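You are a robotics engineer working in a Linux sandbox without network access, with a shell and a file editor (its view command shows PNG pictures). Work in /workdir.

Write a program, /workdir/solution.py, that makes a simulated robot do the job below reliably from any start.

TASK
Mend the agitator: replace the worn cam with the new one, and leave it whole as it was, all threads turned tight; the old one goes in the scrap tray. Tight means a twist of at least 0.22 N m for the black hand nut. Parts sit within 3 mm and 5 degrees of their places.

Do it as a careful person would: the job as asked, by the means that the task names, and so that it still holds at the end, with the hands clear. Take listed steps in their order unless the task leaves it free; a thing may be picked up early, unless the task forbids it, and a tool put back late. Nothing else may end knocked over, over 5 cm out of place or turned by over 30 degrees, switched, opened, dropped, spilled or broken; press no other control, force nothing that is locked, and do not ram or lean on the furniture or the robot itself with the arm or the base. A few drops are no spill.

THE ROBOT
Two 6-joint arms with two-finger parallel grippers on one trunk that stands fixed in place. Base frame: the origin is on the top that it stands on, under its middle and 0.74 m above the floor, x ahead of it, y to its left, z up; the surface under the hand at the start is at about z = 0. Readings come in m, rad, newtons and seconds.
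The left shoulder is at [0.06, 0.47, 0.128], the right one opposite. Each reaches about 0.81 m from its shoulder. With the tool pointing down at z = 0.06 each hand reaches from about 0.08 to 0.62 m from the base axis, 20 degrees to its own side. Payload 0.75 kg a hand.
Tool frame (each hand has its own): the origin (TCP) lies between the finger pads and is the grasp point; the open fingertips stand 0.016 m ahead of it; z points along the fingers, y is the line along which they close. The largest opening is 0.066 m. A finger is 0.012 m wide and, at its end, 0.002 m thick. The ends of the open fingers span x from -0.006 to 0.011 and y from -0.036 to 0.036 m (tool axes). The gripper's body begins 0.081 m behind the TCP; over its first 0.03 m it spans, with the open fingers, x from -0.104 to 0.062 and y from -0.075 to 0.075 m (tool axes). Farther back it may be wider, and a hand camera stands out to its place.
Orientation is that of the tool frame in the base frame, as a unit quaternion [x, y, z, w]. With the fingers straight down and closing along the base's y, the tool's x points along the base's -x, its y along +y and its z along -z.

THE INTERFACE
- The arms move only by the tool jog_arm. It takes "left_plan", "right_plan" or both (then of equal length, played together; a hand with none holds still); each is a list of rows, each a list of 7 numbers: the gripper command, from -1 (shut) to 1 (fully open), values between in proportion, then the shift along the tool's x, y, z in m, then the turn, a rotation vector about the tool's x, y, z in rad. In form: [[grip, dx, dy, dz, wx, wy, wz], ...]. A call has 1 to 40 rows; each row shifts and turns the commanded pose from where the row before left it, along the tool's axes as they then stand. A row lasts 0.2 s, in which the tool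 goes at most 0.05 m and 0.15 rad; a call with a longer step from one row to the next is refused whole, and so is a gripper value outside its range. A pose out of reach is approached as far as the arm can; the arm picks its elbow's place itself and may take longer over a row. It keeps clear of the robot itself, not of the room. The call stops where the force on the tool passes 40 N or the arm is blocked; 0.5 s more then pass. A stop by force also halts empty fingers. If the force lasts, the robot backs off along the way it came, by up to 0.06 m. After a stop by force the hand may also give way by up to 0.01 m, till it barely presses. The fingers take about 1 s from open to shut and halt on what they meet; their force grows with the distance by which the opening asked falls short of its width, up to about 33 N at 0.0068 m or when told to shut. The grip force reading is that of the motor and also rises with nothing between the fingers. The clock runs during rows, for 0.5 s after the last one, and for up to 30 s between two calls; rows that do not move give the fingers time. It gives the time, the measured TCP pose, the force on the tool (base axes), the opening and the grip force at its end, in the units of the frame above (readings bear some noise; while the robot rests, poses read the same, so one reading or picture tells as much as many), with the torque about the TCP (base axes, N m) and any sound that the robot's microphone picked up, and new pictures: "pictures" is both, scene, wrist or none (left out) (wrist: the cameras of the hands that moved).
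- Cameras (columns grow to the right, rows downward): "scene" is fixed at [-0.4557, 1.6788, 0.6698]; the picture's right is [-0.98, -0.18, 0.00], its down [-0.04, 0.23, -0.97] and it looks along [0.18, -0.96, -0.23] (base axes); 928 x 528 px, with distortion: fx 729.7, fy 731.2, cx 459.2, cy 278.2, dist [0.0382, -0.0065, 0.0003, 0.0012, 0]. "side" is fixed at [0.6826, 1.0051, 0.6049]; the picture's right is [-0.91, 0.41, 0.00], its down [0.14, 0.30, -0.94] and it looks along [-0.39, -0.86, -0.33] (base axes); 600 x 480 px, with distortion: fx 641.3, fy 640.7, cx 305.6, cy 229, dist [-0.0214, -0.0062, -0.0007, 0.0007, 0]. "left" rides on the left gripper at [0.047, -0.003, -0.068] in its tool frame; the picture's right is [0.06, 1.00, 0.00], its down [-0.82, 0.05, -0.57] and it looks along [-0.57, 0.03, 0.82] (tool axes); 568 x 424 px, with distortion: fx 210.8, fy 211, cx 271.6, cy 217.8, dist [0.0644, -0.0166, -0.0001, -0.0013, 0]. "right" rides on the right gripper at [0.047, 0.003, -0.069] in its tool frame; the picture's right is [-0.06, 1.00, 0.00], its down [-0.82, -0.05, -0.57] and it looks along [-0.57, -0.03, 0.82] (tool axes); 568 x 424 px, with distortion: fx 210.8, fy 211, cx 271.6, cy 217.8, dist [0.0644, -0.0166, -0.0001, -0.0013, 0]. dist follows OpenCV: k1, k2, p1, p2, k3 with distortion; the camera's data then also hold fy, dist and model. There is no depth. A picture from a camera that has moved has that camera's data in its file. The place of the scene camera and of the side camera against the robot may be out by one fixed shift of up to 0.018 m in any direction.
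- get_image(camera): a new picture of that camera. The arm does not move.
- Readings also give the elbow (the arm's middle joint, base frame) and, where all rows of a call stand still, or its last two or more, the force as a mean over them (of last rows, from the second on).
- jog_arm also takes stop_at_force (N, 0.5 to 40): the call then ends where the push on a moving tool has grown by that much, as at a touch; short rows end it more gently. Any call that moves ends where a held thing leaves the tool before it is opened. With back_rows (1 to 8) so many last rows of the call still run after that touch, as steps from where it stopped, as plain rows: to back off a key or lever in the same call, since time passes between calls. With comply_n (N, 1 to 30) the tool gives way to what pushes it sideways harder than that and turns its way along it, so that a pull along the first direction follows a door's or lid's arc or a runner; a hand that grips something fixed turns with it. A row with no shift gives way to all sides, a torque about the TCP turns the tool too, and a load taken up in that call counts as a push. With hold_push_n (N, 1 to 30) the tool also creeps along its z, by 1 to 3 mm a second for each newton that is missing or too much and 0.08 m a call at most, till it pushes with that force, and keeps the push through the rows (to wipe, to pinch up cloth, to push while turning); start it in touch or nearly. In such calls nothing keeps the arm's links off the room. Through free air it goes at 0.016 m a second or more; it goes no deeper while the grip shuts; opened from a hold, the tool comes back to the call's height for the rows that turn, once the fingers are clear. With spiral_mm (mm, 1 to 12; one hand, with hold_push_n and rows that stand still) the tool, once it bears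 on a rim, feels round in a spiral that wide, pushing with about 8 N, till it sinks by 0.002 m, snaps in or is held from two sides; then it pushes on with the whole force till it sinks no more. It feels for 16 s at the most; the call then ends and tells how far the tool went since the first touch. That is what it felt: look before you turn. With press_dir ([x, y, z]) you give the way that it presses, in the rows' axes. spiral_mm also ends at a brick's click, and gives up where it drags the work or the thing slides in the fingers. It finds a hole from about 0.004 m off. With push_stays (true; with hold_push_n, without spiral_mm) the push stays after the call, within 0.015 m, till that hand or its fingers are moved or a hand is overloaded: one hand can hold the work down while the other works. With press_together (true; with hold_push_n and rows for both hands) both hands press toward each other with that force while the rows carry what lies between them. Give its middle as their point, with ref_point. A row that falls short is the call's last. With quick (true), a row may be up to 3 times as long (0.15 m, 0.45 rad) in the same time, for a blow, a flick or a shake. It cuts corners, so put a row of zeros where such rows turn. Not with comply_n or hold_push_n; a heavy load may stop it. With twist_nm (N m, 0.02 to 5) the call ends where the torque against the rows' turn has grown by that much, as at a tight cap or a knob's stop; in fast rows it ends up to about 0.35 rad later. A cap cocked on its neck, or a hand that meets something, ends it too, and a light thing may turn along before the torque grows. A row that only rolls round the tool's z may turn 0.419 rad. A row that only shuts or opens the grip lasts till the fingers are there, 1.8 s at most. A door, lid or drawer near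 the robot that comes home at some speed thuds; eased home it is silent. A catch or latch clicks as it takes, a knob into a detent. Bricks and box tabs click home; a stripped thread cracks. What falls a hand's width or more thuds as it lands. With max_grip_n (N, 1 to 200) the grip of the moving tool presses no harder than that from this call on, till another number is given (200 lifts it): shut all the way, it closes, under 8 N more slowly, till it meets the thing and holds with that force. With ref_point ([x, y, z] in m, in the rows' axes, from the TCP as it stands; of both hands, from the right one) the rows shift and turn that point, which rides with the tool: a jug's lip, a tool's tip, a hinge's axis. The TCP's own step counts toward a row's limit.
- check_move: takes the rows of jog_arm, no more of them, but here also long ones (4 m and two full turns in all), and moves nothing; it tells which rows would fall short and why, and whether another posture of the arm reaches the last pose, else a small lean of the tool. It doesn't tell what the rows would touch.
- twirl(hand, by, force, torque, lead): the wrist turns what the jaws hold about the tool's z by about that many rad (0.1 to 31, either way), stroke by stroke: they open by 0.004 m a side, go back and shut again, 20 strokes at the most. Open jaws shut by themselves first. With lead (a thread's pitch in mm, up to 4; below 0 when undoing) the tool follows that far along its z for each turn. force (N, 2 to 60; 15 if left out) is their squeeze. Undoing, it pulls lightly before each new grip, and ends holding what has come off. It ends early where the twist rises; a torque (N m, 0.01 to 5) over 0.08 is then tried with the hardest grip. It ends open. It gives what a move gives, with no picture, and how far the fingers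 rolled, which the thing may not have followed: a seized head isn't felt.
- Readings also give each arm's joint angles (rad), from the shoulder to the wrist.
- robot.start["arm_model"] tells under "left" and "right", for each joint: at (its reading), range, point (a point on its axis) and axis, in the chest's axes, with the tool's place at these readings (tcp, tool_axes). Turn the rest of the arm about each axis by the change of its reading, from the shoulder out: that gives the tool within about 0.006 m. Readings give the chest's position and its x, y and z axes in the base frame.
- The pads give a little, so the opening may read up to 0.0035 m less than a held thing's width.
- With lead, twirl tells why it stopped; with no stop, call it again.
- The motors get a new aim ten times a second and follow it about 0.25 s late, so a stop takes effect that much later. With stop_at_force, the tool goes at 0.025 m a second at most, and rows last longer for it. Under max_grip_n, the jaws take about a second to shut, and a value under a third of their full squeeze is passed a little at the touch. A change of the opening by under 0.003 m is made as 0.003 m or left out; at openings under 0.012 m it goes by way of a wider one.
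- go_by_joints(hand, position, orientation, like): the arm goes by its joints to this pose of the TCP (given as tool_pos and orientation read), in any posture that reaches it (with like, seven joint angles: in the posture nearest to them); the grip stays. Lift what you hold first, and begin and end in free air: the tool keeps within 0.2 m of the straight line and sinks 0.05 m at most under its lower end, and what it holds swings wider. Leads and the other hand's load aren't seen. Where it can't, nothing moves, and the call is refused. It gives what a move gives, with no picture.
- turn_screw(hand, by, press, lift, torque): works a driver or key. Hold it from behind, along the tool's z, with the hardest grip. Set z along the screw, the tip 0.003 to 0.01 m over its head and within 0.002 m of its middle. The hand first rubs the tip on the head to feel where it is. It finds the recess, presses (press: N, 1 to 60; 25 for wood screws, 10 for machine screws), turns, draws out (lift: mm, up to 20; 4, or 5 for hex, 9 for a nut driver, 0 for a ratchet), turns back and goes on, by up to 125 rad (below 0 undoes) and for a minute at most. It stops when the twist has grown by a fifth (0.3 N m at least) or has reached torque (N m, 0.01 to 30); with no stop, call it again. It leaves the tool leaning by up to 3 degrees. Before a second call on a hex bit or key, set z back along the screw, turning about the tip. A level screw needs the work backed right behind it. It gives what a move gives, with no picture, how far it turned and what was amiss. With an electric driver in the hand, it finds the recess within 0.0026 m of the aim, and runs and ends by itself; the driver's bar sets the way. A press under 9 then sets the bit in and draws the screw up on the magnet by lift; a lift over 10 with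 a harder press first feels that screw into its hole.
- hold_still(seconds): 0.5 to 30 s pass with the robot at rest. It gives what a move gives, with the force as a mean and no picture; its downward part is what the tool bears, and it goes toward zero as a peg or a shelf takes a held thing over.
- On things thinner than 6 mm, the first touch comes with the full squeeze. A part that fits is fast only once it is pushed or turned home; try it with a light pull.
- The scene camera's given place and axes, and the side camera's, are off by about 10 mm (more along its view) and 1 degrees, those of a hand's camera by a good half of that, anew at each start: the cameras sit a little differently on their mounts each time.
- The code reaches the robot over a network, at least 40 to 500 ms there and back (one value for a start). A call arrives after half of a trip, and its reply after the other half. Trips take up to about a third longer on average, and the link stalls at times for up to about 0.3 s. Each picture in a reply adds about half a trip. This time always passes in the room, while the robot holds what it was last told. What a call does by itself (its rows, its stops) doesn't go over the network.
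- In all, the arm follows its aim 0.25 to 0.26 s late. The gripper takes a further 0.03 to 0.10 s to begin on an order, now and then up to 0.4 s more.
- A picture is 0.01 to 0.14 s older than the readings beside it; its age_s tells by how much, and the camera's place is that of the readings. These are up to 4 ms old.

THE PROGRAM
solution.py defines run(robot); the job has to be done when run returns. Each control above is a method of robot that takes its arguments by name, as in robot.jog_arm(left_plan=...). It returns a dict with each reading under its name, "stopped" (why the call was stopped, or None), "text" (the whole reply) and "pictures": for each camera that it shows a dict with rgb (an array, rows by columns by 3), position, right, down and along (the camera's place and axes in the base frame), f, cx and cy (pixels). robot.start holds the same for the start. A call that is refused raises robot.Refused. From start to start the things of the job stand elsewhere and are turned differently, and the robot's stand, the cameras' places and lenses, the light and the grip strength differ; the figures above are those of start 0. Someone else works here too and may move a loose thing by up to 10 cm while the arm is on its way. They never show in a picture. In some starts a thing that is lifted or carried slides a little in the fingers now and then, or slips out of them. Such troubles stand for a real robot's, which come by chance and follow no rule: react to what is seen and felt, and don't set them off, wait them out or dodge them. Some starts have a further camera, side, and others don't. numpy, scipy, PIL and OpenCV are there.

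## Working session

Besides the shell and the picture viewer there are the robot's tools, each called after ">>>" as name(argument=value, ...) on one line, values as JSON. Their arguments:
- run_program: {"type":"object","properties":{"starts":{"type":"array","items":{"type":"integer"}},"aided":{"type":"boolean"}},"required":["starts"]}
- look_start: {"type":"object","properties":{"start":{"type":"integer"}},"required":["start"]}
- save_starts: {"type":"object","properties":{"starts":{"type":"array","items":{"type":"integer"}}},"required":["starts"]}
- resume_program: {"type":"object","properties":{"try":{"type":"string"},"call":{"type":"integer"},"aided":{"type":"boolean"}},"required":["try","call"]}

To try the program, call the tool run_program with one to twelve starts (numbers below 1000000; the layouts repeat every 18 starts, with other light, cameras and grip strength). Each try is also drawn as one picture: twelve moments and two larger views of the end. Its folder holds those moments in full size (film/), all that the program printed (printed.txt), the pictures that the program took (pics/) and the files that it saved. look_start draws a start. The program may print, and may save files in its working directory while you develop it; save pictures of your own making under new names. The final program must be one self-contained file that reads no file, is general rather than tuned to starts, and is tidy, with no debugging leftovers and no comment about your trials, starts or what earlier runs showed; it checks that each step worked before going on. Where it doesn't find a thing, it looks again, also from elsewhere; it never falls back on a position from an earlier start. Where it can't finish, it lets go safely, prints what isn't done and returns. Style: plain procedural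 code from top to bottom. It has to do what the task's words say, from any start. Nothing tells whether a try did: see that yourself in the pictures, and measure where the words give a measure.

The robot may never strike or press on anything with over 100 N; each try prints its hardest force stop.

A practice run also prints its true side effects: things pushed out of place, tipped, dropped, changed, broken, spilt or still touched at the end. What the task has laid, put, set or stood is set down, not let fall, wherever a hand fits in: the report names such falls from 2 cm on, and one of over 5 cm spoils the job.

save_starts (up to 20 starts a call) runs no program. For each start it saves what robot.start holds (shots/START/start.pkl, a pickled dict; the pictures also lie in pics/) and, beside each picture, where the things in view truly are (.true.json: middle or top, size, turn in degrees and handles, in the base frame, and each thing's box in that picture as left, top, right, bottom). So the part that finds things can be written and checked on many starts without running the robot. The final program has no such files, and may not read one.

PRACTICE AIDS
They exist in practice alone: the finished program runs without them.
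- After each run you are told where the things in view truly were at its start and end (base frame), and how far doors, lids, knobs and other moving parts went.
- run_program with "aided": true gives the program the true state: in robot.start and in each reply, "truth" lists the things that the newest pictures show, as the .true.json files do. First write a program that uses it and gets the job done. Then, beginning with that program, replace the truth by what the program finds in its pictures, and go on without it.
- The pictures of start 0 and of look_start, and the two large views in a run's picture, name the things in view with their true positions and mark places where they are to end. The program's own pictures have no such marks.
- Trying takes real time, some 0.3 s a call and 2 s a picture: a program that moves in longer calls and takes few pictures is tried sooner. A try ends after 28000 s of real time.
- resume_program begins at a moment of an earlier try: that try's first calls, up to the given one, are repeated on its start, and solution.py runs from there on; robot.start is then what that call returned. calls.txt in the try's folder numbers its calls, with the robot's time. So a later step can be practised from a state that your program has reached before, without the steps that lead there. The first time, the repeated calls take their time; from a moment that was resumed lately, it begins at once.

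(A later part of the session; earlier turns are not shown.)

```bash
cd /workdir && ls runs | tail -20 && cat runs/038_start218/dbg.txt | tail -40
```

```text
033_start209
033_start210
033_start211
034_start212
034_start213
034_start214
034_start215
034_start216
034_start217
034_start218
034_start219
034_start220
034_start221
034_start222
034_start223
035_start218
035_start222
036_start218
037_start218
038_start218
[487 678s]    base yaw base:[232, -25, 96] y-128 t0 | auger:[233, -25, 90] y-129 t0 | nut:[233, -26, 189] y178 t1 [-1.3, -0.2, 16.4] [0.8, 9.0, 5.6]
[487 678s]    . get_image L [-1.3, -0.2, 16.4] R [0.8, 9.0, 5.6] -0.030 -0.030 0.031 [222.39 -14.74 205.06] base:[232, -25, 96] y-128 t0 | new cam:[232, -25, 136] y-118 t0 | nut:[233, -26, 189] y178 t1
[487 678s] held nut [-1.42 -0.05 24.95] [ 0.77 -0.28] 0.669 81 [55.42 56.08 55.44]
[487 678s] stack right (array([223.07, -12.58,   1.21]), array([-0.07, -0.31]), np.float64(0.6), 145) base:[232, -25, 96] y-128 t0
[487 678s] (np.float64(0.17891501900937962), array([-0., -0., -0.]))
[488 697s]    >> jog_arm {'hold_push_n': 10, 'press_dir': [0.0038090969423427864, 0.00027173166792612954, 0.9999927084446086], 'spiral_mm': 4} ['the right tool went since the first touch: [0.0011, -0.0008, -0.0008]']
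[488 697s]    . jog_arm L [-1.9, 2.4, 17.1] R [-4.9, -12.9, 12.4] 0.090 -0.020 0.031 [223.79 -15.3  192.3 ] base:[234, -26, 96] y-128 t0 | new cam:[233, -26, 136] y-118 t0 | nut:[234, -26, 177] y176 t0
[488 697s] 0.166
[489 698s]    . jog_arm L [-1.1, 0.5, 16.4] R [-0.2, -1.7, 1.3] 0.040 -0.010 0.046 [226.04 -11.15 180.87] base:[234, -26, 96] y-128 t0 | new cam:[233, -26, 136] y-118 t0 | nut:[234, -26, 177] y176 t0
[489 698s] square up 0.020 [-3.2  -2.4  -0.02]
[490 699s]    . jog_arm L [-0.9, 0.3, 16.2] R [-0.8, -1.3, 0.6] 0.090 -0.010 0.046 [226.04 -11.15 180.87] base:[234, -26, 96] y-128 t0 | new cam:[233, -26, 136] y-118 t0 | nut:[234, -26, 177] y176 t0
[491 702s]    . jog_arm L [-0.3, -0.3, 17.1] R [0.0, 3.4, 2.9] -0.080 -2.830 0.046 [225.82 -10.95 178.35] base:[234, -26, 96] y-128 t0 | new cam:[234, -27, 136] y-105 t0 | nut:[234, -26, 177] y176 t0
[492 703s]    . jog_arm L [-1.1, 1.6, 16.6] R [-1.8, -5.8, -1.7] -0.020 -2.850 0.046 [223.66 -15.02 178.95] base:[234, -26, 96] y-128 t0 | new cam:[234, -27, 136] y-105 t0 | nut:[234, -26, 177] y176 t0
[493 704s]    . jog_arm L [-2.6, 1.0, 16.2] R [-2.3, -6.5, -3.0] -0.060 -2.850 0.046 [223.04 -13.71 183.69] base:[234, -26, 96] y-128 t0 | new cam:[234, -27, 136] y-105 t0 | nut:[234, -26, 177] y176 t0
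[494 705s]    . jog_arm L [-1.2, -0.5, 15.9] R [-1.7, -5.3, -2.0] -0.060 -2.850 0.046 [223.04 -13.98 188.04] base:[234, -26, 96] y-128 t0 | new cam:[234, -27, 136] y-105 t0 | nut:[234, -26, 177] y176 t0
[495 706s]    . jog_arm L [-0.8, -0.1, 15.7] R [-1.0, -5.2, -0.7] -0.040 -2.850 0.033 [223.97 -14.36 188.23] base:[234, -26, 96] y-128 t0 | new cam:[234, -27, 136] y-105 t0 | nut:[234, -26, 177] y176 t0
[495 706s] shut right [223.97 -14.36 188.23] z [-0.46 -0.62] yaw -128.284 F [-1.0, -5.2, -0.7] Tz -0.040 w 32.900 32.600 nut:[234, -26, 177] y176 t0 | base:[234, -26, 96] y-128 t0
[496 708s]    . jog_arm L [-2.8, 2.6, 15.8] R [-1.4, -3.4, 0.4] -0.030 -2.850 0.033 [223.97 -14.36 188.23] base:[234, -26, 96] y-128 t0 | new cam:[234, -27, 136] y-105 t0 | nut:[234, -26, 177] y176 t0
[497 713s]    . jog_arm L [-1.8, 1.7, 16.3] R [1.5, -3.9, 0.4] 0.040 2.830 0.033 [224.28 -14.49 186.64] base:[234, -26, 96] y-128 t0 | new cam:[234, -27, 136] y-105 t0 | nut:[234, -26, 176] y-150 t0
[498 714s]    . jog_arm L [-0.4, 0.2, 16.6] R [-1.8, -6.0, -1.9] 0.080 2.840 0.047 [223.85 -13.94 186.76] base:[234, -26, 96] y-128 t0 | new cam:[234, -27, 136] y-105 t0 | nut:[234, -26, 176] y-150 t0
[499 718s]    . jog_arm L [-1.0, 1.9, 17.3] R [-1.2, -1.4, -0.5] -0.020 -2.830 0.047 [222.29 -11.78 186.44] base:[234, -26, 96] y-128 t0 | new cam:[234, -27, 136] y-105 t0 | nut:[234, -26, 176] y-150 t0
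[500 719s]    . jog_arm L [-1.3, 0.6, 16.1] R [-1.6, -5.7, -1.2] -0.050 -2.840 0.047 [221.62 -14.08 186.77] base:[234, -26, 96] y-128 t0 | new cam:[234, -27, 136] y-105 t0 | nut:[234, -26, 176] y-150 t0
[501 720s]    . jog_arm L [-0.5, 0.7, 16.0] R [-2.7, -6.0, -3.6] -0.010 -2.840 0.047 [222.62 -13.49 192.14] base:[234, -26, 96] y-128 t0 | new cam:[234, -27, 136] y-105 t0 | nut:[234, -26, 176] y-150 t0
[502 722s]    . jog_arm L [-1.8, 0.4, 16.2] R [-1.8, -5.3, 0.5] -0.050 -2.840 0.033 [223.98 -14.56 193.74] base:[234, -26, 96] y-128 t0 | new cam:[234, -27, 136] y-105 t0 | nut:[234, -26, 176] y-150 t0
[502 722s] shut right [223.98 -14.56 193.74] z [-0.37 -0.6 ] yaw -128.832 F [-1.8, -5.3, 0.5] Tz -0.050 w 32.900 33.700 nut:[234, -26, 176] y-150 t0 | base:[234, -26, 96] y-128 t0
[503 728s]    . jog_arm L [-1.5, 1.6, 15.8] R [-1.2, -4.1, -0.2] 0.030 2.840 0.033 [224.49 -14.45 192.73] base:[234, -26, 96] y-128 t0 | new cam:[234, -27, 136] y-105 t0 | nut:[234, -26, 175] y-117 t0
```

```bash
cd /workdir && wc -l src/*.py && cat final.sh mk.sh r3.py r1.py && diff -r src_033 src | head -400
```

```text
  496 src/a_base.py
  416 src/b_fit.py
  180 src/c_survey.py
  622 src/d_hands.py
   52 src/dev.py
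  192 src/e_job.py
 1958 total
#!/bin/bash
# final build: no dev lines
cd /workdir; cat src/[a-y]_*.py | grep -v '# dev$' | python3 -c "import sys,re; print(re.sub(r'\n{4,}','\n\n\n',sys.stdin.read()).rstrip())" > solution.py; python3 -m py_compile solution.py; wc -l solution.py
#!/bin/bash
# mk.sh script.py : dev build
cd /workdir; cat src/[a-y]_*.py src/dev.py $1 > solution.py; python3 -m py_compile solution.py
_dc = dev_call
def dev_call(name, arguments, reply):
    _dc(name, arguments, reply)
    r = S['reply']
    note('   .', name, 'L', r['left_force'], 'R', r['right_force'], r['right_torque'][2], round(rolled('right'), 2), r['right_grip_width'], pose('right')[0] * 1e3, tr('base', 'new cam', 'nut'))
def run(robot):
    load_state(robot, '/workdir/runs/035_start218/ready_24.pkl')
    S.update(on=['new cam', 'ring'], holding='left', pressing=True, tried=[], done=7, grip={'left': -1.0, 'right': -1.0})
    DEV['calls'] = 486
    hand = 'right'
    S['held'][hand] = dict(name='nut', width=0.032, offset=np.array([0, 0, 0.026]), up=np.array([0, 0, -1.0]))
    try:
        pic = photo(hand)
        cover = see_held(hand, pic)
        stack = fit_stack(pic, S['on'], np.array([.238, -.024, 0]), cover) or find_stack(pic, S['on'], S['stack'][hand]['position'], 0.03)
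        dev_stack(hand, stack)
        note(along(hand, S['held'][hand]['offset'], stack))
        press(hand, stack, 10, spiral_mm=4)
        height = along(hand, S['held'][hand]['offset'], stack)[0]
        note(height)
        open_from(hand, 'nut')
        stack = square_up(hand, stack, height)
        for k in range(2):
            regrip_nut(hand, stack, height, -ROLL_END)
            if k == 0:
                nudge(hand, PINCH, stack, -0.003, False)
            roll(hand, ROLL_END, -STROKE_RISE, step=0.25, twist_nm=0.2)
    except Exception:
        note('GAVE UP', traceback.format_exc()[-900:])
def run(robot):
    load_state(robot, '/workdir/runs/029_start113/trouble_192.pkl')
    try:
        recover('right', 'nut')
        note('OK', tr('nut'))
        pick_up('right', 'nut')
        set_down('right', S['spots'])
    except Trouble:
        note('GAVE UP', traceback.format_exc()[-900:])
diff -r src_033/a_base.py src/a_base.py
126c126
<     turn, shift, axes, points = np.eye(3), np.zeros(3), [], []
---
>     turn, origin, axes, points = np.eye(3), np.zeros(3), [], []
128c128
<         axis, point = turn @ unit(model['axis'][i]), turn @ model['point'][i] + shift
---
>         axis, point = turn @ unit(model['axis'][i]), turn @ model['point'][i] + origin
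130c130
<         turn, shift = step @ turn, step @ (shift - point) + point
---
>         turn, origin = step @ turn, step @ (origin - point) + point
133c133
<     tcp = turn @ model['tcp'] + shift
---
>     tcp = turn @ model['tcp'] + origin
164,166c164,166
<     twist = jacobian @ offsets
<     pitch, along = jacobian[3:, 4], jacobian[3:, 5]
<     return twist[:3] + error[8] * along, rot(twist[3:] + error[9] * np.cross(pitch, along))
---
>     motion = jacobian @ offsets
>     pitch, ahead = jacobian[3:, 4], jacobian[3:, 5]
>     return motion[:3] + error[8] * ahead, rot(motion[3:] + error[9] * np.cross(pitch, ahead))
177,178c177,178
<     shift, turn = arm_error(forward(hand, joints(hand))[2], S['error'][hand])
<     return p + shift, turn @ R
---
>     offset, turn = arm_error(forward(hand, joints(hand))[2], S['error'][hand])
>     return p + offset, turn @ R
185,186c185,186
<         shift, turn = arm_error(forward(hand, inverse(hand, p, R))[2], S['error'][hand])
<         p, R = position - shift, turn.T @ axes
---
>         offset, turn = arm_error(forward(hand, inverse(hand, p, R))[2], S['error'][hand])
>         p, R = position - offset, turn.T @ axes
278c278
<     for attempt in range(3):
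---
>     for tries in range(3):
280,282c280,282
<         miss, twist = position - p, rotvec(axes @ R.T)
<         note('     settle', miss * 1e3, np.degrees(twist))  # dev
<         if attempt and np.linalg.norm(miss * [1, 1, 0.4]) < 0.0012 and np.linalg.norm(twist) < 0.018:
---
>         miss, turn = position - p, rotvec(axes @ R.T)
>         note('     settle', miss * 1e3, np.degrees(turn))  # dev
>         if tries and np.linalg.norm(miss * [1, 1, 0.4]) < 0.0012 and np.linalg.norm(turn) < 0.018:
292c292
<         end = p0 + miss, rot(twist) @ R0
---
>         end = p0 + miss, rot(turn) @ R0
294c294
<         far = p1 + miss, rot(twist) @ R1
---
>         far = p1 + miss, rot(turn) @ R1
349,350c349,350
<     shift, turn = arm_error(pic['jacobian'], S['error'][hand] if error is None else error)
<     p, R = pic['read'][0] + shift, turn @ pic['read'][1]
---
>     offset, turn = arm_error(pic['jacobian'], S['error'][hand] if error is None else error)
>     p, R = pic['read'][0] + offset, turn @ pic['read'][1]
373,374c373,374
< def in_tool_axes(pic, mount):
<     return dict(pic, eye=mount[0], axes=mount[1])
---
> def in_tool_axes(pic, camera):
>     return dict(pic, eye=camera[0], axes=camera[1])
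377c377
< def finger_edge(width, edge, side, along):
---
> def finger_edge(width, edge, side, shares):
379c379
<     return (a + np.outer(along, b - a) + [0, width / 2, 0]) * [1, side, 1]
---
>     return (a + np.outer(shares, b - a) + [0, width / 2, 0]) * [1, side, 1]
444,445c444,445
<         for edge, along in enumerate((np.linspace(0.08, 1, 22), np.linspace(0.25, 0.75, 5), np.linspace(0.05, 1, 30))):
<             X = finger_edge(width, edge, side, along)
---
>         for edge, shares in enumerate(((0.08, 1, 22), (0.25, 0.75, 5), (0.05, 1, 30))):
>             X = finger_edge(width, edge, side, np.linspace(*shares))
diff -r src_033/b_fit.py src/b_fit.py
253c253
<     """The cap then shows its hole on top, and the new cam's dogs slant the other way; the rest are alike both ways up."""
---
>     """The cap then shows its hole on top, the new cam's dogs slant the other way; the rest are alike both ways up."""
279,280c279,281
<     standing = (find_part(pic, name, near, span, possible=possible)
<                 or find_part(pic, name, near, span, lean=0.15, possible=possible))
---
>     standing = find_part(pic, name, near, span, possible=possible)
>     if standing is None or standing['share'] < 0.7:
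>         standing = best_of([standing, find_part(pic, name, near, span, lean=0.15, possible=possible)])
333c334
<     score = 0
---
>     score, foot = 0, stack['position']
336c337
<         left, ridge, right = (np.log(sample(pic['rgb'], project(pic, stack['position'] + X + s * across)).mean(1) + 10)
---
>         left, ridge, right = (np.log(sample(pic['rgb'], project(pic, foot + X + s * across)).mean(1) + 10)
338c339
<         free = ~hidden(pic['eye'] - stack['position'], X, [(0.031, 0.05, 0.15, 0)]) & in_view(pic, stack['position'] + X)
---
>         free = ~hidden(pic['eye'] - foot, X, [(0.031, 0.05, 0.15, 0)]) & in_view(pic, foot + X)
diff -r src_033/c_survey.py src/c_survey.py
17c17
<     p, R = pose(hand)
---
>     p = pose(hand)[0]
130,131c130,131
<         around = np.abs(np.linalg.norm(points - centre, axis=2) - 0.105) < 0.01
<         if deepest < 0.075 and bare[around].mean() > 0.25 and dark[np.linalg.norm(points - centre, axis=2) < 0.05].mean() > 0.5:
---
>         away = np.linalg.norm(points - centre, axis=2)
>         if deepest < 0.075 and bare[np.abs(away - 0.105) < 0.01].mean() > 0.25 and dark[away < 0.05].mean() > 0.5:
146a147,154
> def crowding(pic, fit):
>     """What lies close beside a part, as a complex number: its size tells how much, half its angle which way."""
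>     points, bare, _ = table_map(pic, middle_of(fit), 0.0)
>     way = (points - middle_of(fit)) @ [1, 1j, 0]
>     beside = (np.abs(way) > 0.034) & (np.abs(way) < 0.05)
>     return np.mean((in_view(pic, points[beside], fit) & ~bare[beside]) * np.exp(2j * np.angle(way[beside])))
> 
> 
152c160
<     return fit and dict(fit, dogs=dog_angle(pic, fit))
---
>     return fit and dict(fit, dogs=dog_angle(pic, fit), pic=pic)
diff -r src_033/d_hands.py src/d_hands.py
112c112
<     Little room costs extra, and so does reaching out behind both the place and the agitator, where the leaflet leans back.
---
>     Little room costs extra, and so does reaching out behind the place and the agitator, where the leaflet leans.
157a158
>     S['tried'].clear()
254c255
<     """The hand's axes for taking an upright part, or None where it has no room. The new cam is taken between its dogs."""
---
>     """The hand's axes for taking an upright part (the new cam between its dogs), or None where it has no room."""
278a280
>     S['tried'].append(yaw_of(axes))
287c289
<     """Set the held part down, as nearly upright as can be, on the first spot with room; gives the way its top points."""
---
>     """Set the held part down, as upright as can be, on the first spot with room; gives the way its top points."""
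344c346,349
<         fit = fit_foot(pic, stack, cover) if held['name'] == 'cap' else fit_stack(pic, S['on'], stack['position'], cover)
---
>         if held['name'] == 'cap':
>             fit = fit_foot(pic, stack, cover)
>         else:
>             fit = fit_stack(pic, S['on'], stack['position'], cover)
381a387
>         stack = square_up(hand, stack, height)
399,400c405
< def leave_stack(hand, name, stack):
<     """Draw the hand off a part and check that it sits in its place, in doubt also from the side."""
---
> def draw_off(hand, name, stack):
403a409,413
> 
> 
> def leave_stack(hand, name, stack):
>     """Draw the hand off a part and check that it sits in its place, in doubt also from the side."""
>     draw_off(hand, name, stack)
414c424
<     axis, place = fit['axes'][:, 2], middle_of(fit)
---
>     axis, place, crowd = fit['axes'][:, 2], middle_of(fit), crowding(fit['pic'], fit)
424a435,438
>     def hindrance(yaw):
>         """What is seen in the fingers' way at this yaw, or has been felt there."""
>         return -2 * (crowd * np.exp(-2j * yaw)).real + sum(0.6 * np.cos(yaw - tried) ** 8 for tried in S['tried'])
> 
426c440,441
<     choices = [(result(tool_axes(yaw, lean))[0] + 0.3 * abs(lean), yaw, lean) for yaw in yaws for lean in LEANS]
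---
>     choices = [(result(tool_axes(yaw, lean))[0] + 0.3 * abs(lean) + hindrance(yaw), yaw, lean)
>                for yaw in yaws for lean in LEANS]
435a451
>     S['tried'].append(yaw_of(axes))
449c465,466
<         if top[2] > 0.985 and pick_axes(hand, name, fit) is not None:
---
>         free = left_as.any() or not (S['tried'] or abs(crowding(fit['pic'], fit)) > 0.08)
>         if top[2] > 0.994 and free and pick_axes(hand, name, fit) is not None:
507a525,537
> def square_up(hand, stack, height):
>     """If the opened hand is not on the nut's axis, bring it down afresh, so that it rolls without rubbing."""
>     lean = np.linalg.norm(np.cross(pose(hand)[1][:, 2], stack['axes'][:, 2]))
>     note('square up', np.degrees(lean), along(hand, PINCH, stack)[1] * 1e3)  # dev
>     if lean > 0.06 or np.linalg.norm(along(hand, PINCH, stack)[1]) > 0.004:
>         draw_off(hand, 'nut', stack)
>         hover(hand, PINCH, axis_at(stack, CLEAR + 0.013), grip_axes(stack, bearing(hand, stack['position']), 0.0))
>         stack = S['stack'][hand] = fit_foot(photo(hand), stack) or stack
>         dev_stack(hand, stack)  # dev
>         reach_down(hand, stack, height + PINCH_HEIGHT['nut'])
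>     return stack
> 
> 
518a549
>             print(f'The nut is tight, at a twist of {twist(hand):.2f} N m.')
diff -r src_033/dev.py src/dev.py
11a12,14
>     t = DEV['truth']
>     if 'agitator base' in t and abs(t['agitator base']['yaw'] - DEV.get('byaw', 999)) > 2.5:
>         DEV['byaw'] = t['agitator base']['yaw']; note('   base yaw', tr('base', 'auger', 'nut'), S['reply']['left_force'], S['reply']['right_force'])
diff -r src_033/e_job.py src/e_job.py
69c69
<     """Turn the cam till its dogs stand midway between the vanes, as the worn ones did, and stay so under the helping hand."""
---
>     """Turn the cam till its dogs stand midway between the vanes, as the worn ones did, also once the auger is held."""
95c95,96
<     creep(hand, PINCH, upright(at_height(pose(hand)[0] + pose(hand)[1] @ PINCH, 0.0)), max(pose(hand)[0][2], 0.24), step=0.012)
---
>     p, R = pose(hand)
>     creep(hand, PINCH, upright(at_height(p + R @ PINCH, 0.0)), max(p[2], 0.24), step=0.012)
135a137
>             print(f'Trying again because {trouble}.')
147c149,150
<     S.update(on=['worn cam', 'ring', 'nut', 'cap'], worker='right', holding=None, pressing=False, spots=[], done=0)
---
>     S.update(on=['worn cam', 'ring', 'nut', 'cap'], worker='right', holding=None, pressing=False)
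>     S.update(spots=[], tried=[], done=0)
```

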